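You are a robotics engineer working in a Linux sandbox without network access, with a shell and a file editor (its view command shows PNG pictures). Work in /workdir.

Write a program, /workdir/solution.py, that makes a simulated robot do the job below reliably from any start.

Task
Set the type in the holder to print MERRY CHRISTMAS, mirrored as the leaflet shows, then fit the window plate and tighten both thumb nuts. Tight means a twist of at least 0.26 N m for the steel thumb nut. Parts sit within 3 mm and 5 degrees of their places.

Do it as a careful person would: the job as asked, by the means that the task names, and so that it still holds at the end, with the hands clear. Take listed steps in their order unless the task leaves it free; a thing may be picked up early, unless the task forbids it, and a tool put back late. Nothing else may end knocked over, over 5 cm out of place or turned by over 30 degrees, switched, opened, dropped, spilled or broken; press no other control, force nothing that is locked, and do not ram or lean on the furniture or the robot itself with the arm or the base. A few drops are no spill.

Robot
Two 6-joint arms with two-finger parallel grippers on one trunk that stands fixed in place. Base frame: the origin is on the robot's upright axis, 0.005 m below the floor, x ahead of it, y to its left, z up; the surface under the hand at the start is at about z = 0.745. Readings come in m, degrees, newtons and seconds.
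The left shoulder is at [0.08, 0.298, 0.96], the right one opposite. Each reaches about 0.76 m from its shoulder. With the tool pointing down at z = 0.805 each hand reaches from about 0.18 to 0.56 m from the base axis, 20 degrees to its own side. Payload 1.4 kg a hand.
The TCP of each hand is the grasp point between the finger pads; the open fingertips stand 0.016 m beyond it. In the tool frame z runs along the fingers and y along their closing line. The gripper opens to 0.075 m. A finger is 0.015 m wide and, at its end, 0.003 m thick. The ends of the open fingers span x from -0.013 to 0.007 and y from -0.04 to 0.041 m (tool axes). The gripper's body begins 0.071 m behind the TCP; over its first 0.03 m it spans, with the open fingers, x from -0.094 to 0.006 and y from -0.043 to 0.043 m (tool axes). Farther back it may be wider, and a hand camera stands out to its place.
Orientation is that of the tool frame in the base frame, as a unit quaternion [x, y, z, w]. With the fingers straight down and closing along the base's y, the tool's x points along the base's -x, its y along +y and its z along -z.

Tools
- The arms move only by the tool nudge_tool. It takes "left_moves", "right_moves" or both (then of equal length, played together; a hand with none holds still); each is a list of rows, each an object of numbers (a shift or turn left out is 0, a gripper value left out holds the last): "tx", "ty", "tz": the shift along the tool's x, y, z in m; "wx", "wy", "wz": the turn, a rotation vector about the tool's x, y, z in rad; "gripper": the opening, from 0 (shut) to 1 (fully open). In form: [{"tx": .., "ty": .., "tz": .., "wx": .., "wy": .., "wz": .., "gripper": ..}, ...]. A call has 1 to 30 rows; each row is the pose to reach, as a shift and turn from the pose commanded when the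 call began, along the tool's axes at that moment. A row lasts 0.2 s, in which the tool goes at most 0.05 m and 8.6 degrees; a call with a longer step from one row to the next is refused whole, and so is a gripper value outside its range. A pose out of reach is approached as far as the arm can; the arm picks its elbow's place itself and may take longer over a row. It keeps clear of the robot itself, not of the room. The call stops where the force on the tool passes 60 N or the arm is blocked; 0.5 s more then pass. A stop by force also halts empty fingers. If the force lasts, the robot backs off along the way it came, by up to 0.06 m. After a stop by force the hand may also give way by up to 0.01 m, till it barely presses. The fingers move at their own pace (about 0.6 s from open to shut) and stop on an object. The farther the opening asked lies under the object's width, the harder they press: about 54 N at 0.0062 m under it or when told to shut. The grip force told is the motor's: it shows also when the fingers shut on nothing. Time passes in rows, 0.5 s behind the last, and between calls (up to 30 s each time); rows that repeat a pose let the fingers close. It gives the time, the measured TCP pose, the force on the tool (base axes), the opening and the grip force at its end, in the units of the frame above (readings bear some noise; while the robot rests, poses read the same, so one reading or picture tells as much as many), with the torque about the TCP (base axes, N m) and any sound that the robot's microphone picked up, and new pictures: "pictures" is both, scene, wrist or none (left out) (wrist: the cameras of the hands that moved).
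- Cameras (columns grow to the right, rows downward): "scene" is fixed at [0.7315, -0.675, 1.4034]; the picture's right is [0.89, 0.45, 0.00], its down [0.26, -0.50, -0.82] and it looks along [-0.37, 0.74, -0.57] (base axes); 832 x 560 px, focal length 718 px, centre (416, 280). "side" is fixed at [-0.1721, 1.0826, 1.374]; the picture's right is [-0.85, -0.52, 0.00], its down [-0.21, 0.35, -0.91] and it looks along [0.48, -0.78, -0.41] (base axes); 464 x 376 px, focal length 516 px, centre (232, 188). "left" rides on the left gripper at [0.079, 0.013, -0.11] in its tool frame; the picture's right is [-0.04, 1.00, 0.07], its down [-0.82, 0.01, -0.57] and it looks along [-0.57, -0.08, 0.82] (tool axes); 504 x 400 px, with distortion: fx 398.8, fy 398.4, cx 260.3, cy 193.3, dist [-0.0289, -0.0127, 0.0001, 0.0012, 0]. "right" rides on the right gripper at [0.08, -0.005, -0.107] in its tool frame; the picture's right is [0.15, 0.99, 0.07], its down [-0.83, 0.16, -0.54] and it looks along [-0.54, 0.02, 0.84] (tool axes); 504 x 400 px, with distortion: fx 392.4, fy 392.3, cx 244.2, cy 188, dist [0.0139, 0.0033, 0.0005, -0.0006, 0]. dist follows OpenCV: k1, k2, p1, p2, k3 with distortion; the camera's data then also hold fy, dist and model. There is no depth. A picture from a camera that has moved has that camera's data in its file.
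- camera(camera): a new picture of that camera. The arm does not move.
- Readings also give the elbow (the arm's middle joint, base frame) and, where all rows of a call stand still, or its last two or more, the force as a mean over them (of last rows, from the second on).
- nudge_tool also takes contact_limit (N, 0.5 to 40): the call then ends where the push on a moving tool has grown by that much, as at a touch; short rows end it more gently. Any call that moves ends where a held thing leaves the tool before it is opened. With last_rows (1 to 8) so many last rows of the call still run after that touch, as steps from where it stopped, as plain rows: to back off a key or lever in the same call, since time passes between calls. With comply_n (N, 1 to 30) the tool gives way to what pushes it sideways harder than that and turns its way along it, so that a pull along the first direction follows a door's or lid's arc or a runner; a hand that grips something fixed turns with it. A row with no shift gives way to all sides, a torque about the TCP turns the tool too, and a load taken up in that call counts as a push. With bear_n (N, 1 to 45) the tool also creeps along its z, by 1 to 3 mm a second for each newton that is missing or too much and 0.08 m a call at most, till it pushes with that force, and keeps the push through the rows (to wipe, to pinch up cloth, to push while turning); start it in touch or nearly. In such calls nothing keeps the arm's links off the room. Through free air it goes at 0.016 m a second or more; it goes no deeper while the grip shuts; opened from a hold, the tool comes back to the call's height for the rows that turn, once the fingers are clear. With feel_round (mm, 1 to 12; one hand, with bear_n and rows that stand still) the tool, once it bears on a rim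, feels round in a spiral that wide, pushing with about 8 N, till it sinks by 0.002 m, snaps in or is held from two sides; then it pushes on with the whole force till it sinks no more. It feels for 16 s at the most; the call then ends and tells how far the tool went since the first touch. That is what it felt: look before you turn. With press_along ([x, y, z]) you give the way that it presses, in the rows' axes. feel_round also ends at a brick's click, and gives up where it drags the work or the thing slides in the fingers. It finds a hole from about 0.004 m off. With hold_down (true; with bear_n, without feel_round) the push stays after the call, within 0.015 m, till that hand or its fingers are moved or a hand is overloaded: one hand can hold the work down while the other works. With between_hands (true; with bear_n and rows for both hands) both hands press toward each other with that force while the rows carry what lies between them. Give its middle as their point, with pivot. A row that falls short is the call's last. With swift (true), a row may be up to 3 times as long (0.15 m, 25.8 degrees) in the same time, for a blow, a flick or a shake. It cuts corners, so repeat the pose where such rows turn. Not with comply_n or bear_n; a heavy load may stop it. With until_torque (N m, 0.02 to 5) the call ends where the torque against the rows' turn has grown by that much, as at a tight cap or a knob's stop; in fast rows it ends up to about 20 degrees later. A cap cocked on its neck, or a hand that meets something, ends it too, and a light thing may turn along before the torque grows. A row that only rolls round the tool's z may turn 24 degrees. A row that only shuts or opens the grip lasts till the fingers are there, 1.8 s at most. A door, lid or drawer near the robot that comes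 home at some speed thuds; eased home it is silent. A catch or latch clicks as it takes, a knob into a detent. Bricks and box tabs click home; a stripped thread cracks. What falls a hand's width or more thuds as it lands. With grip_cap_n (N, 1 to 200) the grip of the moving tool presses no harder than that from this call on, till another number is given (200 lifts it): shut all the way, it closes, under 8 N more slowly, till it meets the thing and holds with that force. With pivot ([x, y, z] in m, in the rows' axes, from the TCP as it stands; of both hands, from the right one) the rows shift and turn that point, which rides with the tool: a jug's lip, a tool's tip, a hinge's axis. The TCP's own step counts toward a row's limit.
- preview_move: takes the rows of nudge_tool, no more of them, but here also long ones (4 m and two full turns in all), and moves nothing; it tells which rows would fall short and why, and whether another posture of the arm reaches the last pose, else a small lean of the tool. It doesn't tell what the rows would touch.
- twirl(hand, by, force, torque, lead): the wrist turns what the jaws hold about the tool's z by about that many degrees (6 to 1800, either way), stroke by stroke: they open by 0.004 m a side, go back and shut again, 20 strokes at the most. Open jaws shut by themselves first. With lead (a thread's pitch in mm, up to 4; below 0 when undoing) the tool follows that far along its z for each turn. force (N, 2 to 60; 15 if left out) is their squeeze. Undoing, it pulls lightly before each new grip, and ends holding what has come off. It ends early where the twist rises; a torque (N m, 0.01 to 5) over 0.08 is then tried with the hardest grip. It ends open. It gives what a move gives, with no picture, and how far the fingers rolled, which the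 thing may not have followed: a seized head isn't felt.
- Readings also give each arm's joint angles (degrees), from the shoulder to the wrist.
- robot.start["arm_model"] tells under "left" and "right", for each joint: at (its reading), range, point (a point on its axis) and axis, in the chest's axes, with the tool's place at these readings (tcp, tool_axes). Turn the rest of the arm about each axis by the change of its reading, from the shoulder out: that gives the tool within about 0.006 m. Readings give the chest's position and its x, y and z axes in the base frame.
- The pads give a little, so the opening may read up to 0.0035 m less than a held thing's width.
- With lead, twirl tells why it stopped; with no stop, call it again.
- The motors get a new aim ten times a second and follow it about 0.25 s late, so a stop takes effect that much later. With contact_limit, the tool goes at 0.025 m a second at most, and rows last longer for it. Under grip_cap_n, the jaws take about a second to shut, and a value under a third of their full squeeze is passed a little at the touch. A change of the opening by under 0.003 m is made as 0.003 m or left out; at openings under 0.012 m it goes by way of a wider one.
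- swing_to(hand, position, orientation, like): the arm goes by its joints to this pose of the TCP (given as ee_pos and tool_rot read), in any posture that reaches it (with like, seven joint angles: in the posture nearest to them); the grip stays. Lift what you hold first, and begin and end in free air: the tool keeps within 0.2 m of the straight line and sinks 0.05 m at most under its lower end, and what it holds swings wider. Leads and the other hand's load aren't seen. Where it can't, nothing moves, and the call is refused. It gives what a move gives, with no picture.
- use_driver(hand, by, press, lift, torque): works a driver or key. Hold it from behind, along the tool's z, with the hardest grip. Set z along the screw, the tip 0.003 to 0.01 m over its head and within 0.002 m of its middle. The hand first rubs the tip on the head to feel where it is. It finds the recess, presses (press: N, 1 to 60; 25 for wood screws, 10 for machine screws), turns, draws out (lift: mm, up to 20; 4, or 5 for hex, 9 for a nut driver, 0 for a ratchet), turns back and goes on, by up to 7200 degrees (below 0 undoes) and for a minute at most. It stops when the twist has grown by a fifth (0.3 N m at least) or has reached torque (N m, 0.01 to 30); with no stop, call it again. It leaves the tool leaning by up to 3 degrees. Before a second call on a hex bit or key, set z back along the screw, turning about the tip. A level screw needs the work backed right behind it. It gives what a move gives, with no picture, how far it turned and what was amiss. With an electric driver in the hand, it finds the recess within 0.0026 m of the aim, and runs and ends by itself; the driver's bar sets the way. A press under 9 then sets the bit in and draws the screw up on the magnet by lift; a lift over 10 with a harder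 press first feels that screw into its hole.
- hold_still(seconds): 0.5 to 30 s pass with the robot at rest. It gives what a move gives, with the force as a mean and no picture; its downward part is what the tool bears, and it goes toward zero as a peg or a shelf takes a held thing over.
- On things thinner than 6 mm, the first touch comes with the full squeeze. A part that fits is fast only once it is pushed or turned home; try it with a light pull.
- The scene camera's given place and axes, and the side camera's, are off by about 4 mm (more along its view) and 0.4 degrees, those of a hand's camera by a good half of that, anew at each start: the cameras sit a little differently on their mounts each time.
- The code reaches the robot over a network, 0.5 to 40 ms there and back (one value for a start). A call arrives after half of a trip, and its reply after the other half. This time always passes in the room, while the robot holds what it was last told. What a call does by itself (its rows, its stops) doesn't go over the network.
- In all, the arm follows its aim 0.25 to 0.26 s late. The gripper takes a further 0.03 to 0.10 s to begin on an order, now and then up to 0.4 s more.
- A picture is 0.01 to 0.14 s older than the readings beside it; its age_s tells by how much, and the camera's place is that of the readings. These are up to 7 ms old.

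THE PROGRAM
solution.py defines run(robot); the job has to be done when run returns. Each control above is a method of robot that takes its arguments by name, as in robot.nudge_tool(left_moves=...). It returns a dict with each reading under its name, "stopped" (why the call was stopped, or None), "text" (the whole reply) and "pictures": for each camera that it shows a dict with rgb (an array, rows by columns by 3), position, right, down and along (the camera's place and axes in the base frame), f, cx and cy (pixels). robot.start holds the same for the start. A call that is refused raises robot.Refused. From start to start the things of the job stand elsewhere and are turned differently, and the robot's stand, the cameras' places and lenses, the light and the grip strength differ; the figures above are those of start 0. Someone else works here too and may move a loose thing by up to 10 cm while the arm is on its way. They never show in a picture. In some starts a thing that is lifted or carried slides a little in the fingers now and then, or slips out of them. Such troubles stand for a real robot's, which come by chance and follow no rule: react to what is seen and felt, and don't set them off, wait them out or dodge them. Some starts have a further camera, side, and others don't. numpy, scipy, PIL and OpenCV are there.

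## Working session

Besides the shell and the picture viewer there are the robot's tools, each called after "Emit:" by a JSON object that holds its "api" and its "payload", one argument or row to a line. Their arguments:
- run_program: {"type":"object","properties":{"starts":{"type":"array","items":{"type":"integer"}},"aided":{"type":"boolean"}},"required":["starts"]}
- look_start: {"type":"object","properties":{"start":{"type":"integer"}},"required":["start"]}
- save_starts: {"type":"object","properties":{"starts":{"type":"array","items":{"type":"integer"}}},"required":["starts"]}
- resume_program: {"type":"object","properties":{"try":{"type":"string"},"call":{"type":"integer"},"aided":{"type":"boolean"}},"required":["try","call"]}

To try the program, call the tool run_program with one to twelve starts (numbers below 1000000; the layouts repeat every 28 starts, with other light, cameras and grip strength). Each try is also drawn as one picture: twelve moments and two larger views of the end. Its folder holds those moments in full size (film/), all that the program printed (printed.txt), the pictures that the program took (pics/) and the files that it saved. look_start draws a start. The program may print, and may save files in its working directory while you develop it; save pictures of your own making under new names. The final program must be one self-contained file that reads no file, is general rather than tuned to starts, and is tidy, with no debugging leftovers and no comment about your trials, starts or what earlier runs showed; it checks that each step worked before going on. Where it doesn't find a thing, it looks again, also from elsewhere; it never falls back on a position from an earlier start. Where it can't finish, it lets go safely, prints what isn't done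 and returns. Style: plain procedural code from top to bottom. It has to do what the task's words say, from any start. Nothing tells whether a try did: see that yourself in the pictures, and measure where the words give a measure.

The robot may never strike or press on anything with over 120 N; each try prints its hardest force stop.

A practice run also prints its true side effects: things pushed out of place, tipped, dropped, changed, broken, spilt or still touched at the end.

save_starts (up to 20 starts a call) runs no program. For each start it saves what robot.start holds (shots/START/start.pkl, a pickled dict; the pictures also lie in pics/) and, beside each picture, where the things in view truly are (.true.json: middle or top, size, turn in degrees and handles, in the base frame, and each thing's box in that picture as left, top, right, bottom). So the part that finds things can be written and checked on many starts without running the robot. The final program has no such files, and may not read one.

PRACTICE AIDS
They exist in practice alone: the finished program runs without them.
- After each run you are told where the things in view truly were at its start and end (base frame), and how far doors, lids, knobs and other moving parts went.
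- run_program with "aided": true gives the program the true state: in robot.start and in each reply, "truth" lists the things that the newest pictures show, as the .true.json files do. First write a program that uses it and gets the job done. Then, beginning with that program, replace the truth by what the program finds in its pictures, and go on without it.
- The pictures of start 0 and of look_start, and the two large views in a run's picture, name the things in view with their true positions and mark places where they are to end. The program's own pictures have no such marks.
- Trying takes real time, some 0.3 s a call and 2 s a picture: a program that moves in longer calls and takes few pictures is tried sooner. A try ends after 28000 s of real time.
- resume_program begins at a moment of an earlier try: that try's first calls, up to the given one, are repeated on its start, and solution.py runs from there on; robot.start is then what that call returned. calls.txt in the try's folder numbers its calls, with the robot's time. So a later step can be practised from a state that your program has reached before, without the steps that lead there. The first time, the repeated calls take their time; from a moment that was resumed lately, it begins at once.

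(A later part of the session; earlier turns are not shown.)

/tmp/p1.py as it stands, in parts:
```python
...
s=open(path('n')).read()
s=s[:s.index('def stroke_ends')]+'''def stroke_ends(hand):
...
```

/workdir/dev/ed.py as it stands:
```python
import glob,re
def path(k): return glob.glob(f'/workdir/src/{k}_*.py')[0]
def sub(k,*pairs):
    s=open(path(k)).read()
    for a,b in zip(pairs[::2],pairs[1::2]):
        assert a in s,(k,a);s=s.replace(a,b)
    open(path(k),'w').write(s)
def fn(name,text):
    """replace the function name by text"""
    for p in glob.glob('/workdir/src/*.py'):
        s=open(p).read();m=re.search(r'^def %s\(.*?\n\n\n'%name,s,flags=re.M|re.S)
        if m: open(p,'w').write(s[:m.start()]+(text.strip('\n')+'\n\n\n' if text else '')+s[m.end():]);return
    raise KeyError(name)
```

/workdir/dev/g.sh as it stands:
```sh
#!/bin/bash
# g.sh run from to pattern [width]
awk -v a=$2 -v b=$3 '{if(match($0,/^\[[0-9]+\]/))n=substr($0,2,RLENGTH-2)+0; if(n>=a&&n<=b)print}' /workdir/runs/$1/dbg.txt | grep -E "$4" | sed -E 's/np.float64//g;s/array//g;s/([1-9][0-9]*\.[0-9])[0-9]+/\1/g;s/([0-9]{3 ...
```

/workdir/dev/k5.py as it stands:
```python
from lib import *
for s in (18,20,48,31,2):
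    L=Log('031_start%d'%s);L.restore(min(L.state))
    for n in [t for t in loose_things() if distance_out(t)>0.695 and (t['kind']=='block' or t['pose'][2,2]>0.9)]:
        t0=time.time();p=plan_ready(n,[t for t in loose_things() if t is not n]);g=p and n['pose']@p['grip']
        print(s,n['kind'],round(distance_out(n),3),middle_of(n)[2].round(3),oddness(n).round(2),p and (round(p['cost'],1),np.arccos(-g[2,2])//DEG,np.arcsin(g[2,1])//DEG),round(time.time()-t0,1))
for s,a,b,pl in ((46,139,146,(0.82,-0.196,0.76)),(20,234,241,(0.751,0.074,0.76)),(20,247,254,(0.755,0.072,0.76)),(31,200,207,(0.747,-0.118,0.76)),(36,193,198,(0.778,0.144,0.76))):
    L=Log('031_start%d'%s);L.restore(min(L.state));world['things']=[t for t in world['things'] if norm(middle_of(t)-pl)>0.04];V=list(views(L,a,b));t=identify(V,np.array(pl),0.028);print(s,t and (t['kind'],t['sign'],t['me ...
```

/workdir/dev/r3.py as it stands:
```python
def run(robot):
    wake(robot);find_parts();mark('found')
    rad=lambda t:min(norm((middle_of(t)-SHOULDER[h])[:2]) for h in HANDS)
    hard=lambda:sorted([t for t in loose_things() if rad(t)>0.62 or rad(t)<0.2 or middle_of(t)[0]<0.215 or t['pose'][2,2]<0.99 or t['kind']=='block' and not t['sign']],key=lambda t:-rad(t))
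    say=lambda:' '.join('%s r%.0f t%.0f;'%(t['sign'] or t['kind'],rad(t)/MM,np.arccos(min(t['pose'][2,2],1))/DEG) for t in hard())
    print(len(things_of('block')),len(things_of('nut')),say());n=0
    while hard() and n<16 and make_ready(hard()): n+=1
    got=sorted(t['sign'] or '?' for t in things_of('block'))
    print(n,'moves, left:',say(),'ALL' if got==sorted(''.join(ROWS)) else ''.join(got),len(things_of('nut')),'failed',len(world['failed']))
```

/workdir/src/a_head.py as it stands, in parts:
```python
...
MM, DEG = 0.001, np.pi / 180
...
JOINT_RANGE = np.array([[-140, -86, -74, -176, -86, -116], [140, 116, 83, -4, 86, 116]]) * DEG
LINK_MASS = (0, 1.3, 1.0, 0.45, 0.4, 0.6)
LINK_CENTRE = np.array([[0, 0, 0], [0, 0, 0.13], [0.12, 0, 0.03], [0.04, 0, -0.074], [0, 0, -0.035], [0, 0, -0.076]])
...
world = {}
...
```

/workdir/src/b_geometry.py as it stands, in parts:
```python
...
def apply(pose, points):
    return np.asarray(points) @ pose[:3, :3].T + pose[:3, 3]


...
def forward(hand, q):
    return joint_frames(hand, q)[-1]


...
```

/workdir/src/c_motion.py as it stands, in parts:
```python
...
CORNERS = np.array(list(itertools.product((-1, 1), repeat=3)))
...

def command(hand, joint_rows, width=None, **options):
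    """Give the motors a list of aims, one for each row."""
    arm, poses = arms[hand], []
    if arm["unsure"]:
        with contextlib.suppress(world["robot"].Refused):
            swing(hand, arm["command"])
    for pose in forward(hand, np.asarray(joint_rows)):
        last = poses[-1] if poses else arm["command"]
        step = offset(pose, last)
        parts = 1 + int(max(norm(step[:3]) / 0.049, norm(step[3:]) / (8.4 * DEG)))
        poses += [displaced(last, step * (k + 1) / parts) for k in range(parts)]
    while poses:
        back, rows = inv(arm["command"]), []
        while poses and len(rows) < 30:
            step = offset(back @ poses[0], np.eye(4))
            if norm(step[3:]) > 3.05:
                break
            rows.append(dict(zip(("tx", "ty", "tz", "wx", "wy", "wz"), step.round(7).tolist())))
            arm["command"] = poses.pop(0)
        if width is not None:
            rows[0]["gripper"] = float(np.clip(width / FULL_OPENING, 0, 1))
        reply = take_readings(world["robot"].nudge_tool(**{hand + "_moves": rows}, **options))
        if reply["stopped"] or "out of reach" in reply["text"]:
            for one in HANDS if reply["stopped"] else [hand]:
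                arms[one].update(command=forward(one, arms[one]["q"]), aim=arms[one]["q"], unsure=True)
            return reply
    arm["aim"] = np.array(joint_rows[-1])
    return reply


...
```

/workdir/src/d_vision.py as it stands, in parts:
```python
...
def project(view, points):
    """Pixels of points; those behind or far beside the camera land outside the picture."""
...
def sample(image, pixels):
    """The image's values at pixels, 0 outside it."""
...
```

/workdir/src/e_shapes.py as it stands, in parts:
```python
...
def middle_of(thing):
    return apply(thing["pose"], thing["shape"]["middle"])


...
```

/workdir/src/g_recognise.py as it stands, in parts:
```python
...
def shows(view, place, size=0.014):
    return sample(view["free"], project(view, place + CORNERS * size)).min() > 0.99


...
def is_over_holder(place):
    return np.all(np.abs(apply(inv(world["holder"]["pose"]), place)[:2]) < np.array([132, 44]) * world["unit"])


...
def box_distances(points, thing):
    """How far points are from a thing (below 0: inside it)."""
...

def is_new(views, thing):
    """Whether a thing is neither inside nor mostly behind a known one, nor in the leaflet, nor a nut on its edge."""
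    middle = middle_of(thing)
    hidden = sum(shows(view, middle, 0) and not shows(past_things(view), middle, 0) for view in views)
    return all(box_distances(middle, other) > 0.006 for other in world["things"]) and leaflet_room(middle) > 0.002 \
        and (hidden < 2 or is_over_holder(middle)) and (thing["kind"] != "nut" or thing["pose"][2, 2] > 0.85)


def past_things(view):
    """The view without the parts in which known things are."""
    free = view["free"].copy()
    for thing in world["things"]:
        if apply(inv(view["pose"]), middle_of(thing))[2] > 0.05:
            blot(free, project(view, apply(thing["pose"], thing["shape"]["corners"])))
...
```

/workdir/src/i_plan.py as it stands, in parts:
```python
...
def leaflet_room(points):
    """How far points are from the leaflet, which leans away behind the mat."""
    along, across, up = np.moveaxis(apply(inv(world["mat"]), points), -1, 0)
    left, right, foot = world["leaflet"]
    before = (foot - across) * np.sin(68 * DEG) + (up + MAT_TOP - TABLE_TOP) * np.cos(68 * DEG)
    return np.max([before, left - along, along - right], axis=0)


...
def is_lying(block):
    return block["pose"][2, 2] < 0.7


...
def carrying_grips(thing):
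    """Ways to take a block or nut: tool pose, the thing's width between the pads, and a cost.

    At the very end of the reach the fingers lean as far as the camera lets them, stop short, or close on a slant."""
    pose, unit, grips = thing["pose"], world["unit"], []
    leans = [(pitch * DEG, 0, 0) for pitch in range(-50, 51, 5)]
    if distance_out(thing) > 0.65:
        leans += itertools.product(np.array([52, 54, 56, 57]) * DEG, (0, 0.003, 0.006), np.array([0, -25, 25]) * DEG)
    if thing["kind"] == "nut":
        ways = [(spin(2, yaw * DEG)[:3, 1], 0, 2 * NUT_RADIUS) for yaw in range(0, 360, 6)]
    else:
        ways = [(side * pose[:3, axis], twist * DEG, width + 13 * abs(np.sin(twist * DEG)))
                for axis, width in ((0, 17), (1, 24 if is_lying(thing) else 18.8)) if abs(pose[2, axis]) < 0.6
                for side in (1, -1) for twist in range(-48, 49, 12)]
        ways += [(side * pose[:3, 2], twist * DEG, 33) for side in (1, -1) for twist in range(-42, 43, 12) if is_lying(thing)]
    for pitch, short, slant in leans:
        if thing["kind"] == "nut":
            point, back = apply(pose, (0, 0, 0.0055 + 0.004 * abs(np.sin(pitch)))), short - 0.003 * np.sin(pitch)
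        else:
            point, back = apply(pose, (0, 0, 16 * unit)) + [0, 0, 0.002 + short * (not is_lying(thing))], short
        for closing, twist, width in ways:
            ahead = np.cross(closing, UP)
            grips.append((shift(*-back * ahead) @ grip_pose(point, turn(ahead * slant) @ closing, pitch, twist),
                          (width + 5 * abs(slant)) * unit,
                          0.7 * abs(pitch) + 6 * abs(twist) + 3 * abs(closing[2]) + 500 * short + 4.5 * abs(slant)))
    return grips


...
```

```bash
cd /workdir/dev; cat > e13.py <<'E'
from ed import *
fn('is_new','''
def is_new(views, thing):
    """Whether a thing is neither inside nor mostly behind a known one, nor a part of the white leaflet."""
    middle = middle_of(thing)
    hidden = sum(shows(view, middle, 0) and not shows(past_things(view), middle, 0) for view in views)
    if any(box_distances(middle, other) < 0.006 for other in world["things"]) or hidden > 1 and not is_over_holder(middle):
        return False
    if thing["kind"] == "nut":
        return leaflet_room(middle) > 0.004 and thing["pose"][2, 2] > 0.85
    colours = [sample(view["rgb"], project(view, middle + CORNERS * 0.004)) for view in views]
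    white = sum(np.mean(rgb[:, 2] > 0.79 * rgb[:, 0]) for rgb in colours) > len(views) / 2
    return leaflet_room(middle) > (0.035 if white else 0.002)
''')
sub('c','''def command(hand''','''def eased(rows):
    """The aims after the first, with more between them where the elbow is nearly straight and would jump."""
    for last, row in zip(rows, rows[1:]):
        bend = max(min(last[2], row[2]) - STRAIGHT_ELBOW, 3 * DEG)
        parts = 1 + int(np.abs(row - last).max() / (0.12 * bend)) * (bend < 14 * DEG)
        yield from np.linspace(last, row, parts + 1)[1:]


def command(hand''','''forward(hand, np.asarray(joint_rows)):''','''forward(hand, np.array(list(eased([arm["aim"], *joint_rows])))):''')
sub('a','''LINK_MASS =''','''STRAIGHT_ELBOW = -76.2 * DEG
LINK_MASS =''')
sub('i','''np.array([0, -25, 25]) * DEG)''','''np.array([0, -16, 16]) * DEG)''','''4.5 * abs(slant)''','''9 * abs(slant)''')
E
python e13.py; python k5.py | grep -v '^  '; cd ..; python dev/build.py dev/r3.py; python dev/names.py; cat dev/build.py; sed -n '/def restore/,$p' dev/logwrap.py | head -30
```

```text
18 nut 0.723 0.754 0.0 (np.float64(6.6), np.float64(57.0), np.float64(0.0)) 0.6
20 block 0.702 0.761 0.0 (np.float64(4.2), np.float64(57.0), np.float64(-1.0)) 0.3
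20 nut 0.735 0.748 0.1 None 0.5
48 block 0.705 0.761 0.0 (np.float64(4.4), np.float64(56.0), np.float64(0.0)) 0.3
48 nut 0.73 0.755 0.0 None 0.5
31 block 0.71 0.748 0.0 (np.float64(8.2), np.float64(54.0), np.float64(-16.0)) 0.4
2 block 0.711 0.763 0.0 (np.float64(3.6), np.float64(57.0), np.float64(0.0)) 0.4
46 None
20 ('nut', None, np.float64(0.75), array([747.05,  72.34, 753.36]))
20 ('nut', None, np.float64(0.75), array([742.83,  73.89, 754.26]))
31 ('block', None, np.float64(0.49), array([ 746.29, -123.99,  748.1 ]))
36 None
2625 lines
unused globals: []
long lines: 3
"""build.py [final] [extra.py] [state=RUN:CALL ...]"""
import sys,glob,re,pickle,base64,zlib
s=''.join(open(f).read() for f in sorted(glob.glob('/workdir/src/*.py')))
if 'final' in sys.argv:
    s=re.sub(r'^ *(dbg|mark)\(.*\n','',s,flags=re.M).rstrip()+'\n'
else:
    S={}
    for a in sys.argv[1:]:
        if a.startswith('state='):
            r,c=a[6:].split(':');S[a[6:]]=base64.b64encode(zlib.compress(pickle.load(open(f'/workdir/runs/{r}/log.pkl','rb'))[2][int(c)]))
        else: s+=open(a).read()
    if S: s+=f'''
def restore(robot):
    import pickle,base64,zlib
    S={{k:pickle.loads(zlib.decompress(base64.b64decode(v))) for k,v in {S!r}.items()}}
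    r=robot.hold_still(seconds=0.5)
    k=min(S,key=lambda k:sum(norm(forward(h,S[k][0][h]['q'])[:3,3]-r[h+'_ee_pos']) for h in HANDS))
    a,w=S[k];arms.update(a);world.update(w);world['robot']=robot;take_readings(r);return k
'''
    s+=open('/workdir/dev/logwrap.py').read()
compile(s,'solution.py','exec');open('/workdir/solution.py','w').write(s);print(len(s.splitlines()),'lines')
```

```bash
cd /workdir/dev; python - <<'E'
from ed import *
sub('i','''            point, back = apply(pose, (0, 0, 16 * unit)) + [0, 0, 0.002 + short * (not is_lying(thing))], short
''','''            up, back = (0, 1.6 * short) if is_lying(thing) else (short, short)
            point = apply(pose, (0, 0, 16 * unit)) + [0, 0, 0.002 + up]
''')
E
cd ..; python dev/build.py dev/r3.py
```

```text
2626 lines
```

Emit:
{"api": "run_program", "payload": {
  "starts": [18,20,31,46,48,59,39,41,43,44,49,51],
  "aided": true
}}

```text
start 18: the program ran to its end; ended at 523 s after 266 calls; force stops 0; side effects: none; picture: runs/032_start18/film.png
truly, at the start (base frame, m): wooden type holder middle [0.587, -0.007, 0.757], turned -86.0 degrees; snowflake type block middle [0.426, 0.058, 0.745], turned -176.0 degrees; letter m type block middle [0.491, -0.215, 0.745], turned -153.0 degrees; letter e type block middle [0.516, -0.112, 0.753], turned 101.0 degrees; letter r type block middle [0.402, -0.076, 0.745], turned -113.0 degrees; letter r type block middle [0.495, 0.067, 0.753], turned -28.0 degrees; letter y type block middle [0.35, -0.271, 0.745], turned 70.0 degrees; snowflake type block middle [0.416, 0.208, 0.739], turned -19.0 degrees; letter c type block middle [0.574, 0.196, 0.753], turned -86.0 degrees; letter h type block middle [0.449, -0.34, 0.745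], turned -128.0 degrees; letter r type block middle [0.463, 0.172, 0.753], turned -2.0 degrees; letter i type block middle [0.521, -0.277, 0.753], turned 48.0 degrees; letter s type block middle [0.345, 0.156, 0.745], turned -50.0 degrees; letter t type block middle [0.734, 0.172, 0.753], turned -122.0 degrees; letter m type block middle [0.732, -0.296, 0.753], turned -89.0 degrees; letter a type block middle [0.745, -0.219, 0.753], turned 157.0 degrees
truly, at the end (base frame, m): wooden type holder middle [0.587, -0.007, 0.757], turned -86.0 degrees; snowflake type block middle [0.426, 0.058, 0.745], turned -176.0 degrees; letter m type block middle [0.491, -0.215, 0.745], turned -153.0 degrees; letter e type block middle [0.516, -0.112, 0.753], turned 101.0 degrees; letter r type block middle [0.402, -0.076, 0.745], turned -113.0 degrees; letter r type block middle [0.495, 0.067, 0.753], turned -28.0 degrees; letter y type block middle [0.35, -0.271, 0.745], turned 70.0 degrees; snowflake type block middle [0.304, 0.021, 0.745], turned -121.0 degrees; letter c type block middle [0.574, 0.196, 0.753], turned -86.0 degrees; letter h type block middle [0.449, -0.34, 0.745], turned -128.0 degrees; letter r type block middle [0.463, 0.172, 0.753], turned -2.0 degrees; letter i type block middle [0.521, -0.277, 0.753], turned 48.0 degrees; letter s type block middle [0.345, 0.159, 0.745], turned -50.0 degrees; letter t type block middle [0.32, -0.062, 0.745], turned -140.0 degrees; letter m type block middle [0.35, -0.179, 0.745], turned -42.0 degrees; letter a type block middle [0.429, -0.158, 0.745], turned -160.0 degrees
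16 2 nut r723 t0; A r686 t0; T r683 t0; M r668 t0; block r364 t90;
5 moves, left:  ALL 1 failed 0
real 373 cpu 33 MB 277

start 20: the program ran to its end; ended at 668 s after 306 calls; force stops 0; side effects: none; picture: runs/032_start20/film.png
truly, at the start (base frame, m): wooden type holder middle [0.566, -0.152, 0.77], turned -98.0 degrees; snowflake type block middle [0.417, 0.015, 0.752], turned -14.0 degrees; letter m type block middle [0.392, -0.256, 0.754], turned -112.0 degrees; letter e type block middle [0.672, 0.092, 0.766], turned -110.0 degrees; letter r type block middle [0.36, 0.149, 0.758], turned 80.0 degrees; letter r type block middle [0.399, -0.491, 0.758], turned -139.0 degrees; letter y type block middle [0.535, -0.338, 0.766], turned -153.0 degrees; snowflake type block middle [0.44, 0.152, 0.758], turned -95.0 degrees; letter c type block middle [0.462, -0.095, 0.766], turned 103.0 degrees; letter h type block middle [0.479, -0.389, 0.766], turned 5.0 degrees; letter r type block middle [0.534, 0.163, 0.766], turned 158.0 degrees; letter i type block middle [0.349, -0.143, 0.758], turned 148.0 degrees; letter s type block middle [0.394, -0.038, 0.758], turned 163.0 degrees; letter t type block middle [0.392, -0.203, 0.758], turned 23.0 degrees; letter m type block middle [0.657, -0.426, 0.766], turned -169.0 degrees; letter a type block middle [0.745, 0.128, 0.766], turned 34.0 degrees
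truly, at the end (base frame, m): wooden type holder middle [0.566, -0.152, 0.77], turned -98.0 degrees; snowflake type block middle [0.301, -0.22, 0.758], turned -120.0 degrees; letter m type block middle [0.362, -0.296, 0.758], turned 180.0 degrees; letter e type block middle [0.646, 0.107, 0.766], turned -122.0 degrees; letter r type block middle [0.36, 0.149, 0.758], turned 80.0 degrees; letter r type block middle [0.399, -0.491, 0.758], turned -139.0 degrees; letter y type block middle [0.535, -0.338, 0.766], turned -153.0 degrees; snowflake type block middle [0.44, 0.152, 0.758], turned -95.0 degrees; letter c type block middle [0.462, -0.095, 0.766], turned 103.0 degrees; letter h type block middle [0.479, -0.389, 0.766], turned 5.0 degrees; letter r type block middle [0.534, 0.163, 0.766], turned 158.0 degrees; letter i type block middle [0.349, -0.143, 0.758], turned 148.0 degrees; letter s type block middle [0.394, -0.038, 0.758], turned 163.0 degrees; letter t type block middle [0.392, -0.203, 0.758], turned 23.0 degrees; letter m type block middle [0.657, -0.426, 0.766], turned -169.0 degrees; letter a type block middle [0.343, 0.061, 0.758], turned -18.0 degrees
16 2 nut r730 t1; A r704 t0; E r645 t0; block r456 t90; block r334 t98;
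9 moves, left:  ALL 2 failed 5
real 449 cpu 35 MB 285

start 31: the program ran to its end; ended at 495 s after 240 calls; force stops 0; side effects: none; picture: runs/032_start31/film.png
truly, at the start (base frame, m): wooden type holder middle [0.517, 0.015, 0.775], turned -79.0 degrees; snowflake type block middle [0.331, 0.006, 0.763], turned 150.0 degrees; letter m type block middle [0.291, -0.235, 0.763], turned 101.0 degrees; letter e type block middle [0.475, -0.31, 0.771], turned -9.0 degrees; letter r type block middle [0.338, -0.142, 0.763], turned 36.0 degrees; letter r type block middle [0.279, -0.161, 0.763], turned -44.0 degrees; letter y type block middle [0.316, -0.076, 0.763], turned 131.0 degrees; snowflake type block middle [0.478, 0.24, 0.771], turned 172.0 degrees; letter c type block middle [0.416, 0.003, 0.771], turned 31.0 degrees; letter h type block middle [0.306, 0.084, 0.763], turned -167.0 degrees; letter r type block middle [0.414, 0.271, 0.771], turned 32.0 degrees; letter i type block middle [0.411, 0.312, 0.771], turned 93.0 degrees; letter s type block middle [0.405, 0.044, 0.771], turned 176.0 degrees; letter t type block middle [0.629, 0.231, 0.771], turned -18.0 degrees; letter m type block middle [0.359, 0.182, 0.771], turned 102.0 degrees; letter a type block middle [0.661, -0.253, 0.771], turned 14.0 degrees
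truly, at the end (base frame, m): wooden type holder middle [0.517, 0.015, 0.775], turned -79.0 degrees; snowflake type block middle [0.331, 0.006, 0.763], turned 150.0 degrees; letter m type block middle [0.291, -0.235, 0.763], turned 101.0 degrees; letter e type block middle [0.475, -0.31, 0.771], turned -9.0 degrees; letter r type block middle [0.338, -0.142, 0.763], turned 36.0 degrees; letter r type block middle [0.279, -0.161, 0.763], turned -44.0 degrees; letter y type block middle [0.316, -0.076, 0.763], turned 131.0 degrees; snowflake type block middle [0.478, 0.24, 0.771], turned 172.0 degrees; letter c type block middle [0.416, 0.003, 0.771], turned 31.0 degrees; letter h type block middle [0.306, 0.084, 0.763], turned -167.0 degrees; letter r type block middle [0.414, 0.271, 0.771], turned 32.0 degrees; letter i type block middle [0.411, 0.312, 0.771], turned 93.0 degrees; letter s type block middle [0.405, 0.044, 0.771], turned 176.0 degrees; letter t type block middle [0.629, 0.231, 0.771], turned -18.0 degrees; letter m type block middle [0.359, 0.182, 0.771], turned 102.0 degrees; letter a type block middle [0.66, -0.253, 0.771], turned 14.0 degrees
16 2 block r709 t90;
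4 moves, left:  ALL 2 failed 0
real 344 cpu 27 MB 271

start 46: the program ran to its end; ended at 932 s after 363 calls; force stops 0; side effects: none; picture: runs/032_start46/film.png
truly, at the start (base frame, m): wooden type holder middle [0.587, -0.007, 0.757], turned -86.0 degrees; snowflake type block middle [0.426, 0.059, 0.745], turned -176.0 degrees; letter m type block middle [0.491, -0.215, 0.745], turned -153.0 degrees; letter e type block middle [0.516, -0.112, 0.753], turned 101.0 degrees; letter r type block middle [0.402, -0.076, 0.745], turned -113.0 degrees; letter r type block middle [0.495, 0.067, 0.753], turned -28.0 degrees; letter y type block middle [0.35, -0.271, 0.745], turned 70.0 degrees; snowflake type block middle [0.422, 0.202, 0.739], turned 11.0 degrees; letter c type block middle [0.574, 0.196, 0.753], turned -86.0 degrees; letter h type block middle [0.449, -0.34, 0.745], turned -128.0 degrees; letter r type block middle [0.463, 0.172, 0.753], turned -2.0 degrees; letter i type block middle [0.521, -0.277, 0.753], turned 48.0 degrees; letter s type block middle [0.345, 0.157, 0.745], turned -49.0 degrees; letter t type block middle [0.734, 0.172, 0.753], turned -122.0 degrees; letter m type block middle [0.732, -0.296, 0.753], turned -89.0 degrees; letter a type block middle [0.745, -0.219, 0.753], turned 157.0 degrees
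truly, at the end (base frame, m): wooden type holder middle [0.587, -0.007, 0.757], turned -86.0 degrees; snowflake type block middle [0.426, 0.059, 0.745], turned -176.0 degrees; letter m type block middle [0.491, -0.215, 0.745], turned -153.0 degrees; letter e type block middle [0.516, -0.112, 0.753], turned 101.0 degrees; letter r type block middle [0.402, -0.076, 0.745], turned -113.0 degrees; letter r type block middle [0.495, 0.067, 0.753], turned -28.0 degrees; letter y type block middle [0.35, -0.271, 0.745], turned 70.0 degrees; snowflake type block middle [0.302, -0.001, 0.745], turned -121.0 degrees; letter c type block middle [0.574, 0.196, 0.753], turned -86.0 degrees; letter h type block middle [0.449, -0.34, 0.745], turned -128.0 degrees; letter r type block middle [0.463, 0.172, 0.753], turned -2.0 degrees; letter i type block middle [0.521, -0.277, 0.753], turned 48.0 degrees; letter s type block middle [0.345, 0.157, 0.745], turned -49.0 degrees; letter t type block middle [0.344, -0.18, 0.745], turned -159.0 degrees; letter m type block middle [0.324, -0.099, 0.745], turned -41.0 degrees; letter a type block middle [0.811, -0.506, 0.739], turned -17.0 degrees
16 2 nut r723 t0; A r686 t0; T r684 t0; M r669 t0; block r372 t90;
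7 moves, left:  **CEHIMMRRRSSTY 2 failed 2
real 676 cpu 41 MB 281

start 48: the program ran to its end; ended at 641 s after 295 calls; force stops 0; side effects: none; picture: runs/032_start48/film.png
truly, at the start (base frame, m): wooden type holder middle [0.566, -0.152, 0.77], turned -98.0 degrees; snowflake type block middle [0.412, 0.006, 0.752], turned -15.0 degrees; letter m type block middle [0.394, -0.257, 0.754], turned -115.0 degrees; letter e type block middle [0.672, 0.092, 0.766], turned -110.0 degrees; letter r type block middle [0.36, 0.149, 0.758], turned 80.0 degrees; letter r type block middle [0.399, -0.491, 0.758], turned -139.0 degrees; letter y type block middle [0.535, -0.338, 0.766], turned -153.0 degrees; snowflake type block middle [0.44, 0.152, 0.758], turned -95.0 degrees; letter c type block middle [0.462, -0.095, 0.766], turned 103.0 degrees; letter h type block middle [0.479, -0.389, 0.766], turned 5.0 degrees; letter r type block middle [0.534, 0.163, 0.766], turned 158.0 degrees; letter i type block middle [0.349, -0.143, 0.758], turned 148.0 degrees; letter s type block middle [0.394, -0.038, 0.758], turned 163.0 degrees; letter t type block middle [0.392, -0.203, 0.758], turned 23.0 degrees; letter m type block middle [0.657, -0.426, 0.766], turned -169.0 degrees; letter a type block middle [0.745, 0.128, 0.766], turned 34.0 degrees
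truly, at the end (base frame, m): wooden type holder middle [0.566, -0.152, 0.77], turned -98.0 degrees; snowflake type block middle [0.302, -0.218, 0.758], turned -120.0 degrees; letter m type block middle [0.361, -0.301, 0.758], turned -180.0 degrees; letter e type block middle [0.346, 0.061, 0.758], turned -140.0 degrees; letter r type block middle [0.36, 0.149, 0.758], turned 80.0 degrees; letter r type block middle [0.399, -0.491, 0.758], turned -139.0 degrees; letter y type block middle [0.535, -0.338, 0.766], turned -153.0 degrees; snowflake type block middle [0.44, 0.152, 0.758], turned -95.0 degrees; letter c type block middle [0.462, -0.095, 0.766], turned 103.0 degrees; letter h type block middle [0.479, -0.389, 0.766], turned 5.0 degrees; letter r type block middle [0.534, 0.163, 0.766], turned 158.0 degrees; letter i type block middle [0.349, -0.143, 0.758], turned 148.0 degrees; letter s type block middle [0.394, -0.038, 0.758], turned 163.0 degrees; letter t type block middle [0.392, -0.203, 0.758], turned 23.0 degrees; letter m type block middle [0.657, -0.426, 0.766], turned -169.0 degrees; letter a type block middle [0.44, 0.342, 0.758], turned 19.0 degrees
16 2 nut r728 t1; A r702 t0; E r643 t0; block r459 t90; block r334 t98;
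7 moves, left:  ALL 2 failed 2
real 432 cpu 36 MB 277

start 59: the program ran to its end; ended at 516 s after 221 calls; force stops 0; side effects: none; picture: runs/032_start59/film.png
truly, at the start (base frame, m): wooden type holder middle [0.517, 0.015, 0.775], turned -79.0 degrees; snowflake type block middle [0.331, 0.006, 0.763], turned 150.0 degrees; letter m type block middle [0.291, -0.235, 0.763], turned 101.0 degrees; letter e type block middle [0.475, -0.31, 0.771], turned -9.0 degrees; letter r type block middle [0.338, -0.142, 0.763], turned 36.0 degrees; letter r type block middle [0.279, -0.161, 0.763], turned -44.0 degrees; letter y type block middle [0.316, -0.076, 0.763], turned 131.0 degrees; snowflake type block middle [0.478, 0.24, 0.771], turned 172.0 degrees; letter c type block middle [0.416, 0.003, 0.771], turned 31.0 degrees; letter h type block middle [0.306, 0.084, 0.763], turned -167.0 degrees; letter r type block middle [0.414, 0.271, 0.771], turned 32.0 degrees; letter i type block middle [0.411, 0.312, 0.771], turned 93.0 degrees; letter s type block middle [0.405, 0.044, 0.771], turned 176.0 degrees; letter t type block middle [0.629, 0.231, 0.771], turned -18.0 degrees; letter m type block middle [0.359, 0.182, 0.771], turned 102.0 degrees; letter a type block middle [0.661, -0.253, 0.771], turned 14.0 degrees
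truly, at the end (base frame, m): wooden type holder middle [0.517, 0.015, 0.775], turned -79.0 degrees; snowflake type block middle [0.331, 0.006, 0.763], turned 150.0 degrees; letter m type block middle [0.291, -0.235, 0.763], turned 101.0 degrees; letter e type block middle [0.475, -0.31, 0.771], turned -9.0 degrees; letter r type block middle [0.338, -0.142, 0.763], turned 36.0 degrees; letter r type block middle [0.279, -0.161, 0.763], turned -44.0 degrees; letter y type block middle [0.316, -0.076, 0.763], turned 131.0 degrees; snowflake type block middle [0.478, 0.24, 0.771], turned 172.0 degrees; letter c type block middle [0.416, 0.003, 0.771], turned 31.0 degrees; letter h type block middle [0.306, 0.084, 0.763], turned -167.0 degrees; letter r type block middle [0.414, 0.271, 0.771], turned 32.0 degrees; letter i type block middle [0.411, 0.312, 0.771], turned 93.0 degrees; letter s type block middle [0.405, 0.044, 0.771], turned 176.0 degrees; letter t type block middle [0.629, 0.231, 0.771], turned -18.0 degrees; letter m type block middle [0.359, 0.182, 0.771], turned 102.0 degrees; letter a type block middle [0.661, -0.253, 0.771], turned 14.0 degrees
16 2 block r708 t90;
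2 moves, left:  ALL 2 failed 0
real 351 cpu 29 MB 261

start 39: the program ran to its end; ended at 294 s after 162 calls; force stops 0; side effects: none; picture: runs/032_start39/film.png
truly, at the start (base frame, m): wooden type holder middle [0.506, -0.019, 0.769], turned -76.0 degrees; snowflake type block middle [0.298, -0.05, 0.757], turned 105.0 degrees; letter m type block middle [0.49, 0.167, 0.765], turned -92.0 degrees; letter e type block middle [0.504, 0.283, 0.765], turned 96.0 degrees; letter r type block middle [0.446, 0.145, 0.765], turned -55.0 degrees; letter r type block middle [0.383, -0.304, 0.757], turned -153.0 degrees; letter y type block middle [0.276, -0.104, 0.757], turned -174.0 degrees; snowflake type block middle [0.476, -0.288, 0.765], turned 107.0 degrees; letter c type block middle [0.536, -0.335, 0.765], turned 34.0 degrees; letter h type block middle [0.438, -0.375, 0.757], turned 19.0 degrees; letter r type block middle [0.369, -0.114, 0.757], turned 9.0 degrees; letter i type block middle [0.408, -0.042, 0.765], turned -179.0 degrees; letter s type block middle [0.343, 0.213, 0.757], turned 32.0 degrees; letter t type block middle [0.576, -0.183, 0.765], turned -136.0 degrees; letter m type block middle [0.278, 0.064, 0.757], turned 23.0 degrees; letter a type block middle [0.399, 0.109, 0.765], turned 158.0 degrees
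truly, at the end (base frame, m): wooden type holder middle [0.506, -0.019, 0.769], turned -76.0 degrees; snowflake type block middle [0.298, -0.05, 0.757], turned 105.0 degrees; letter m type block middle [0.49, 0.167, 0.765], turned -92.0 degrees; letter e type block middle [0.504, 0.283, 0.765], turned 96.0 degrees; letter r type block middle [0.446, 0.145, 0.765], turned -55.0 degrees; letter r type block middle [0.383, -0.304, 0.757], turned -153.0 degrees; letter y type block middle [0.276, -0.104, 0.757], turned -174.0 degrees; snowflake type block middle [0.476, -0.288, 0.765], turned 107.0 degrees; letter c type block middle [0.536, -0.335, 0.765], turned 34.0 degrees; letter h type block middle [0.438, -0.375, 0.757], turned 19.0 degrees; letter r type block middle [0.369, -0.114, 0.757], turned 9.0 degrees; letter i type block middle [0.408, -0.042, 0.765], turned -179.0 degrees; letter s type block middle [0.343, 0.213, 0.757], turned 32.0 degrees; letter t type block middle [0.576, -0.183, 0.765], turned -136.0 degrees; letter m type block middle [0.278, 0.064, 0.757], turned 23.0 degrees; letter a type block middle [0.399, 0.109, 0.765], turned 158.0 degrees
16 2 nut r652 t1;
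1 moves, left:  ALL 2 failed 0
real 210 cpu 22 MB 290

start 41: the program ran to its end; ended at 316 s after 164 calls; force stops 0; side effects: none; picture: runs/032_start41/film.png
truly, at the start (base frame, m): wooden type holder middle [0.51, 0.087, 0.771], turned -80.0 degrees; snowflake type block middle [0.46, 0.291, 0.766], turned 51.0 degrees; letter m type block middle [0.362, -0.037, 0.758], turned -103.0 degrees; letter e type block middle [0.476, -0.19, 0.766], turned 60.0 degrees; letter r type block middle [0.357, 0.412, 0.758], turned -41.0 degrees; letter r type block middle [0.412, -0.159, 0.762], turned -54.0 degrees; letter y type block middle [0.368, 0.283, 0.766], turned 8.0 degrees; snowflake type block middle [0.309, 0.127, 0.758], turned 178.0 degrees; letter c type block middle [0.495, -0.242, 0.766], turned -5.0 degrees; letter h type block middle [0.493, -0.121, 0.766], turned -171.0 degrees; letter r type block middle [0.427, 0.119, 0.766], turned 56.0 degrees; letter i type block middle [0.44, 0.023, 0.766], turned -148.0 degrees; letter s type block middle [0.447, -0.056, 0.766], turned 143.0 degrees; letter t type block middle [0.68, -0.086, 0.766], turned 106.0 degrees; letter m type block middle [0.427, 0.428, 0.758], turned 6.0 degrees; letter a type block middle [0.547, 0.371, 0.766], turned -49.0 degrees
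truly, at the end (base frame, m): wooden type holder middle [0.51, 0.087, 0.771], turned -80.0 degrees; snowflake type block middle [0.46, 0.291, 0.766], turned 51.0 degrees; letter m type block middle [0.362, -0.037, 0.758], turned -103.0 degrees; letter e type block middle [0.476, -0.19, 0.766], turned 60.0 degrees; letter r type block middle [0.357, 0.412, 0.758], turned -41.0 degrees; letter r type block middle [0.326, -0.143, 0.758], turned -60.0 degrees; letter y type block middle [0.368, 0.283, 0.766], turned 8.0 degrees; snowflake type block middle [0.309, 0.127, 0.758], turned 178.0 degrees; letter c type block middle [0.495, -0.242, 0.766], turned -5.0 degrees; letter h type block middle [0.493, -0.121, 0.766], turned -171.0 degrees; letter r type block middle [0.427, 0.119, 0.766], turned 56.0 degrees; letter i type block middle [0.44, 0.023, 0.766], turned -148.0 degrees; letter s type block middle [0.447, -0.056, 0.766], turned 143.0 degrees; letter t type block middle [0.363, -0.442, 0.758], turned 121.0 degrees; letter m type block middle [0.427, 0.428, 0.758], turned 6.0 degrees; letter a type block middle [0.547, 0.371, 0.766], turned -49.0 degrees
16 2 T r651 t0; R r376 t23;
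2 moves, left:  ALL 2 failed 0
real 234 cpu 25 MB 265

start 43: the program ran to its end; ended at 474 s after 226 calls; force stops 0; side effects: none; picture: runs/032_start43/film.png
truly, at the start (base frame, m): wooden type holder middle [0.464, 0.126, 0.77], turned -70.0 degrees; snowflake type block middle [0.351, 0.092, 0.759], turned -73.0 degrees; letter m type block middle [0.348, -0.186, 0.759], turned -117.0 degrees; letter e type block middle [0.653, 0.35, 0.753], turned 172.0 degrees; letter r type block middle [0.396, 0.114, 0.766], turned -95.0 degrees; letter r type block middle [0.449, 0.364, 0.766], turned 116.0 degrees; letter y type block middle [0.472, -0.055, 0.766], turned 138.0 degrees; snowflake type block middle [0.547, -0.025, 0.766], turned -178.0 degrees; letter c type block middle [0.516, -0.203, 0.766], turned 2.0 degrees; letter h type block middle [0.322, -0.145, 0.759], turned -152.0 degrees; letter r type block middle [0.357, 0.055, 0.759], turned -107.0 degrees; letter i type block middle [0.459, -0.251, 0.759], turned -140.0 degrees; letter s type block middle [0.332, 0.153, 0.759], turned 72.0 degrees; letter t type block middle [0.383, 0.43, 0.766], turned -76.0 degrees; letter m type block middle [0.208, 0.24, 0.759], turned -169.0 degrees; letter a type block middle [0.628, -0.109, 0.766], turned 173.0 degrees
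truly, at the end (base frame, m): wooden type holder middle [0.465, 0.126, 0.77], turned -70.0 degrees; snowflake type block middle [0.351, 0.092, 0.759], turned -73.0 degrees; letter m type block middle [0.348, -0.186, 0.759], turned -117.0 degrees; letter e type block middle [0.324, -0.042, 0.759], turned -62.0 degrees; letter r type block middle [0.398, 0.115, 0.766], turned -95.0 degrees; letter r type block middle [0.451, 0.364, 0.766], turned 115.0 degrees; letter y type block middle [0.473, -0.055, 0.766], turned 137.0 degrees; snowflake type block middle [0.548, -0.026, 0.766], turned -179.0 degrees; letter c type block middle [0.516, -0.204, 0.766], turned 2.0 degrees; letter h type block middle [0.322, -0.145, 0.759], turned -152.0 degrees; letter r type block middle [0.357, 0.055, 0.759], turned -107.0 degrees; letter i type block middle [0.459, -0.251, 0.759], turned -140.0 degrees; letter s type block middle [0.332, 0.153, 0.759], turned 72.0 degrees; letter t type block middle [0.385, 0.43, 0.766], turned -76.0 degrees; letter m type block middle [0.264, 0.478, 0.759], turned 101.0 degrees; letter a type block middle [0.629, -0.11, 0.766], turned 173.0 degrees
16 2 block r592 t90; M r157 t0;
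3 moves, left:  ALL 2 failed 0
real 318 cpu 29 MB 248

start 44: the program ran to its end; ended at 659 s after 306 calls; force stops 0; side effects: none; picture: runs/032_start44/film.png
truly, at the start (base frame, m): wooden type holder middle [0.489, -0.03, 0.758], turned -86.0 degrees; snowflake type block middle [0.301, 0.026, 0.746], turned -96.0 degrees; letter m type block middle [0.315, -0.133, 0.746], turned 104.0 degrees; letter e type block middle [0.378, -0.148, 0.753], turned -57.0 degrees; letter r type block middle [0.64, -0.232, 0.753], turned 55.0 degrees; letter r type block middle [0.368, 0.095, 0.746], turned -177.0 degrees; letter y type block middle [0.235, -0.128, 0.746], turned 40.0 degrees; snowflake type block middle [0.257, 0.19, 0.746], turned 40.0 degrees; letter c type block middle [0.464, 0.241, 0.753], turned -31.0 degrees; letter h type block middle [0.641, 0.276, 0.753], turned 156.0 degrees; letter r type block middle [0.509, 0.328, 0.749], turned 23.0 degrees; letter i type block middle [0.339, -0.319, 0.753], turned -99.0 degrees; letter s type block middle [0.348, 0.024, 0.746], turned 17.0 degrees; letter t type block middle [0.527, -0.271, 0.753], turned -41.0 degrees; letter m type block middle [0.293, 0.082, 0.746], turned -78.0 degrees; letter a type block middle [0.589, 0.161, 0.753], turned 114.0 degrees
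truly, at the end (base frame, m): wooden type holder middle [0.489, -0.03, 0.758], turned -86.0 degrees; snowflake type block middle [0.301, 0.026, 0.746], turned -96.0 degrees; letter m type block middle [0.315, -0.133, 0.746], turned 104.0 degrees; letter e type block middle [0.378, -0.148, 0.753], turned -57.0 degrees; letter r type block middle [0.64, -0.232, 0.753], turned 55.0 degrees; letter r type block middle [0.368, 0.095, 0.746], turned -177.0 degrees; letter y type block middle [0.235, -0.128, 0.746], turned 40.0 degrees; snowflake type block middle [0.257, 0.19, 0.746], turned 40.0 degrees; letter c type block middle [0.464, 0.241, 0.753], turned -31.0 degrees; letter h type block middle [0.641, 0.276, 0.753], turned 156.0 degrees; letter r type block middle [0.364, 0.196, 0.746], turned -21.0 degrees; letter i type block middle [0.339, -0.319, 0.753], turned -99.0 degrees; letter s type block middle [0.348, 0.024, 0.746], turned 17.0 degrees; letter t type block middle [0.527, -0.271, 0.753], turned -41.0 degrees; letter m type block middle [0.293, 0.082, 0.746], turned -78.0 degrees; letter a type block middle [0.589, 0.161, 0.753], turned 114.0 degrees
16 2 R r449 t19;
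1 moves, left:  ALL 2 failed 0
real 422 cpu 40 MB 323

start 49: the program ran to its end; ended at 1553 s after 539 calls; force stops 0; side effects: none; picture: runs/032_start49/film.png
truly, at the start (base frame, m): wooden type holder middle [0.542, -0.008, 0.76], turned -76.0 degrees; snowflake type block middle [0.332, 0.225, 0.748], turned -140.0 degrees; letter m type block middle [0.48, -0.168, 0.756], turned 128.0 degrees; letter e type block middle [0.474, 0.202, 0.756], turned -173.0 degrees; letter r type block middle [0.334, -0.004, 0.748], turned -157.0 degrees; letter r type block middle [0.466, -0.24, 0.742], turned 39.0 degrees; letter y type block middle [0.735, -0.225, 0.756], turned 34.0 degrees; snowflake type block middle [0.374, -0.053, 0.748], turned -3.0 degrees; letter c type block middle [0.555, 0.244, 0.756], turned -153.0 degrees; letter h type block middle [0.54, -0.397, 0.745], turned -174.0 degrees; letter r type block middle [0.391, 0.021, 0.745], turned -66.0 degrees; letter i type block middle [0.35, -0.099, 0.748], turned 101.0 degrees; letter s type block middle [0.281, 0.081, 0.748], turned 159.0 degrees; letter t type block middle [0.425, -0.116, 0.745], turned 111.0 degrees; letter m type block middle [0.55, 0.154, 0.756], turned -163.0 degrees; letter a type block middle [0.55, -0.33, 0.756], turned 73.0 degrees
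truly, at the end (base frame, m): wooden type holder middle [0.543, -0.009, 0.76], turned -76.0 degrees; snowflake type block middle [0.332, 0.225, 0.748], turned -140.0 degrees; letter m type block middle [0.482, -0.169, 0.756], turned 128.0 degrees; letter e type block middle [0.475, 0.201, 0.756], turned -173.0 degrees; letter r type block middle [0.334, -0.004, 0.748], turned -157.0 degrees; letter r type block middle [0.306, -0.18, 0.748], turned -79.0 degrees; letter y type block middle [0.652, -0.149, 0.75], turned 40.0 degrees; snowflake type block middle [0.374, -0.053, 0.748], turned -3.0 degrees; letter c type block middle [0.556, 0.244, 0.756], turned -153.0 degrees; letter h type block middle [0.382, -0.297, 0.748], turned 21.0 degrees; letter r type block middle [0.367, -0.42, 0.748], turned -179.0 degrees; letter i type block middle [0.35, -0.099, 0.748], turned 101.0 degrees; letter s type block middle [0.281, 0.081, 0.748], turned 159.0 degrees; letter t type block middle [0.447, -0.358, 0.748], turned 1.0 degrees; letter m type block middle [0.551, 0.153, 0.756], turned -163.0 degrees; letter a type block middle [0.552, -0.331, 0.756], turned 73.0 degrees
17 2 block r738 t114; Y r672 t0; block r484 t98; block r428 t98; block r405 t98; block r404 t90;
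8 moves, left:  **ACEHIMMRRRSST 2 failed 3
real 968 cpu 44 MB 250

start 51: the program ran to its end; ended at 324 s after 167 calls; force stops 0; side effects: none; picture: runs/032_start51/film.png
truly, at the start (base frame, m): wooden type holder middle [0.524, 0.083, 0.764], turned -93.0 degrees; snowflake type block middle [0.582, -0.147, 0.759], turned -156.0 degrees; letter m type block middle [0.547, 0.238, 0.759], turned 171.0 degrees; letter e type block middle [0.416, 0.157, 0.759], turned 134.0 degrees; letter r type block middle [0.368, 0.22, 0.752], turned 180.0 degrees; letter r type block middle [0.313, 0.02, 0.752], turned -127.0 degrees; letter y type block middle [0.417, -0.257, 0.752], turned -121.0 degrees; snowflake type block middle [0.461, 0.427, 0.752], turned 177.0 degrees; letter c type block middle [0.512, -0.243, 0.759], turned 90.0 degrees; letter h type block middle [0.363, 0.121, 0.749], turned 71.0 degrees; letter r type block middle [0.303, 0.068, 0.752], turned 150.0 degrees; letter i type block middle [0.403, -0.133, 0.752], turned -29.0 degrees; letter s type block middle [0.257, 0.195, 0.752], turned 1.0 degrees; letter t type block middle [0.385, 0.045, 0.752], turned 108.0 degrees; letter m type block middle [0.436, 0.025, 0.759], turned 1.0 degrees; letter a type block middle [0.624, 0.35, 0.759], turned -114.0 degrees
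truly, at the end (base frame, m): wooden type holder middle [0.524, 0.083, 0.764], turned -93.0 degrees; snowflake type block middle [0.582, -0.147, 0.759], turned -156.0 degrees; letter m type block middle [0.547, 0.238, 0.759], turned 171.0 degrees; letter e type block middle [0.416, 0.157, 0.759], turned 134.0 degrees; letter r type block middle [0.368, 0.22, 0.752], turned 180.0 degrees; letter r type block middle [0.313, 0.02, 0.752], turned -127.0 degrees; letter y type block middle [0.417, -0.257, 0.752], turned -121.0 degrees; snowflake type block middle [0.461, 0.427, 0.752], turned 177.0 degrees; letter c type block middle [0.512, -0.243, 0.759], turned 90.0 degrees; letter h type block middle [0.365, 0.497, 0.752], turned -160.0 degrees; letter r type block middle [0.303, 0.068, 0.752], turned 150.0 degrees; letter i type block middle [0.403, -0.133, 0.752], turned -29.0 degrees; letter s type block middle [0.257, 0.195, 0.752], turned 1.0 degrees; letter t type block middle [0.385, 0.045, 0.752], turned 108.0 degrees; letter m type block middle [0.436, 0.025, 0.759], turned 1.0 degrees; letter a type block middle [0.624, 0.35, 0.759], turned -114.0 degrees
16 2 S r630 t0; block r352 t98;
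2 moves, left:  ALL 2 failed 0
real 242 cpu 25 MB 260
```

```bash
cd /workdir; cat > dev/s.sh <<'E'
#!/bin/bash
# s.sh run from-pattern lines [pattern]
bash /workdir/dev/g.sh $1 0 99999 "${4:-inspected|FOUND|TAKE|RAKE|gripped|confirm|STOPPED|held|FIND}" 112 | sed -n "/$2/,\$p" | sed -E 's/(confirm [a-z]+ [0-9.]+ \[[^ ]+ [^ ]+ [^ ]+).*/\1]/; s/None,? //; s/[()]//g; s/STOPPED stopped//; s/; the comm.*//' | grep -v SAID | head -$3 | paste - -
E
chmod +x dev/s.sh; dev/s.sh 032_start18 FOUND 24; echo; dev/s.sh 032_start46 FOUND 22 'inspected|FOUND|TAKE|RAKE|gripped|confirm|STOPPED|held|steer'; echo; dev/s.sh 032_start49 FOUND 30 'inspected.*\(|FOUND|TAKE|RAKE|gripped|confirm|STOPPED|held'; echo; dev/s.sh 032_start20 FOUND 18 'inspected|FOUND|TAKE|RAKE|gripped|STOPPED'
```

```text
[161] FOUND CRRST*AMMHERIYS? 2 0.66	[161] TAKE block A [741 -219 762] right 1.6 to [420 -160 740] lean 56
[164] confirm block 0.58 [1.6 -4.3 0.01]	[168] gripped 18.2 18.5
[171] held 0.33 [3.0 0.57 -4.5 -0.7 0.69 0.6]	[175] confirm block 0.60 [5.7 1.1 1.4]
[175] TAKE nut [775 -196 754] right 6.6 to [380 -500 740] lean 57	[178] confirm nut 0.55 [-1.0 1.7 -3.1]
[187] gripped 24.6 25.6	[188]  in row 4 right hand: the held thing left the tool
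[198] inspected [382 -501 760] None	[208] TAKE block T [730 171 761] left 1.4 to [320 -60. 740] lean 52
[212] confirm block 0.64 [0.42 -9.4 -0.02]	[221] gripped 16.3 16.8
[224] held 0.48 [-4.7 0.01 -2.2 0.16 -2.5 -0.21]	[228] confirm block 0.60 [-1.2 -2.4 0.18]
[228] TAKE block M [728 -294 761] right 1.0 to [340 -180 740] lean 45	[231] confirm block 0.67 [0.08 -4.9 0.08]
[237] gripped 16 16.8	[240] held 0.56 [0.5 0.09 0.71 -1.5 0.32 0.24]
[244] confirm block 0.67 [6.0 0.78 2.0]	[244] TAKE block [411 208 748] left 1.2 to [300 20. 741] lean 40
[247] confirm block 0.54 [2.4 0.2 0.15]	[253] gripped 18.2 23.7

[175] FOUND TYRSSRHE*MAIRMC? 2 0.58	[175] TAKE block A [741 -217 761] right 1.6 to [300 60. 740] lean 56
[177] confirm block 0.27 [0.99 5.2 6.8]	[184] inspected [741 -217 760] None
[203] inspected [816 -330 760] None	[203] RAKE nut [776 -197 753] [6.7 92.9 -70.9 -72.5 -6.6 -108]
[205] confirm nut 0.75 [0.45 0.35 -0.05]	[231] inspected [776 -196 760] 'nut', 0.49, [762, -189, 754], 0.02
[231] TAKE block A [711 -166 761] right 3.3 to [380 -500 740] lean 57	[236] confirm block 0.60 [-1.0 4.4 -0.74]
[242] steer [-23.2 -0.67 -60.4 -0.54 6.7 0.26]	[246] steer [11.1 -0.41 14.7 -0.18 -4.3 -0.41]
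[247] steer [8.8 0.91 14.4 0.5 -3.4 -0.64]	[247] steer [8.8 0.91 14.4 0.5 -3.4 -0.64]
[248] steer [10.2 0.46 12.1 0.11 -3.7 -0.34]	[249] steer [9.2 0.91 11.6 0.3 -3.0 -0.41]
[250] steer [9.9 0.95 11.7 0.03 -3.3 -0.25]	[252] gripped 16.3 19.4
[256]  in row 30 right hand: the arm was blocked	[257] held 0.46 [0.61 -0. 3.5 0.13 0.45 -0.19]
[271] confirm block 0 [0. 0. 0.]	[278] inspected [380 -500 760] None

[173] FOUND ASCMM*RYE*IS????? 2 0.63	[173] RAKE block [784 -158 756] [12.0 92.1 -65.6 -85.8 9.3 109]
[176] confirm block 0.31 [2.8 4.1 1.0]	[182] inspected [784 -158 760] 'block', 0.46, [780, -141, 755], 118
[182] RAKE block [780 -141 755] [13.5 92.1 -64.8 -89.5 9.5 93.8]	[185] confirm block 0.44 [5.7 -6.8 0.23]
[308]  in row 10 right hand: the arm was blocked	[319] TAKE block Y [728 -229 761] right 1.8 to [340 140 740] lean 52
[324] confirm block 0.55 [1.4 -0.23 -4.3]	[338] gripped 23.8 18.6
[348] inspected [730 -229 760] 'block', 'Y', 0.73, [721, -228, 761], 0.09	[348] TAKE block Y [721 -228 761] right 3.1 to [340 140 740] lean 45
[351] confirm block 0.50 [3.5 -2.1 -1.6]	[360] gripped 17.9 21.2
[364]  in row 20 right hand: the arm was blocked	[365] held 0.48 [3.2 -0.43 2.1 0.8 0.18 -0.77]
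[379] confirm block 0 [0. 0. 0.]	[381]  in row 15 right hand: the arm was blocked
[387]  in row 30 right hand: the arm was blocked	[394]  in row 30 right hand: the arm was blocked
[400]  in row 30 right hand: the arm was blocked	[406]  in row 30 right hand: the arm was blocked
[412]  in row 30 right hand: the arm was blocked	[418]  in row 30 right hand: the arm was blocked
[424]  in row 30 right hand: the arm was blocked	[430]  in row 30 right hand: the arm was blocked
[436]  in row 30 right hand: the arm was blocked	[442]  in row 30 right hand: the arm was blocked
[448]  in row 30 right hand: the arm was blocked	[452] TAKE block [533 -398 751] right 3.8 to [380 -300 744] lean 35.1

[170] FOUND *HCRRRASSMYIT?E? 2 0.62	[170] RAKE nut [752 70.7 753] [-16.1 86.7 -57.7 -83.4 4.7 109]
[184] inspected [753 67.7 760] 'nut', 0.73, [747, 70.4, 754], 0.64	[184] RAKE nut [747 70.4 754] [-22.0 86.9 -58.2 -83.4 1.2 -103]
[197] inspected [750 72.2 760] 'nut', 0.71, [746, 71.6, 754], 0.99	[197] RAKE nut [746 71.6 754] [-16.0 85.1 -56.7 -82.8 4.5 93.8]
[210] inspected [747 69.4 760] 'nut', 0.75, [741, 71.5, 754], 0.19	[210] RAKE nut [741 71.5 754] [-22.2 86.6 -59.6 -81.7 1.3 -88.4]
[223] inspected [745 73.1 760] 'nut', 0.76, [726, 79.5, 754], 0.30	[223] TAKE block A [742 126 760] left 4.3 to [340 60. 740] lean 57.1
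[231] gripped 22.1 23.1	[238] TAKE nut [726 79.5 754] left 1.3 to [440 240 740] lean 54
[245] gripped 23.8 24.9	[252] TAKE block E [670 91.7 761] left 0.83 to [440 340 740] lean 40
[261] inspected [670 91.7 760] 'block', 'E', 0.75, [643, 106, 761], 0.41	[261] TAKE block [415 13.5 748] right 1.0 to [300 -220 740] lean 50
[271] gripped 17.6 23	[285] inspected [308 -224 760] 'block', '*', 0.62, [298, -220, 753], 0.36
```

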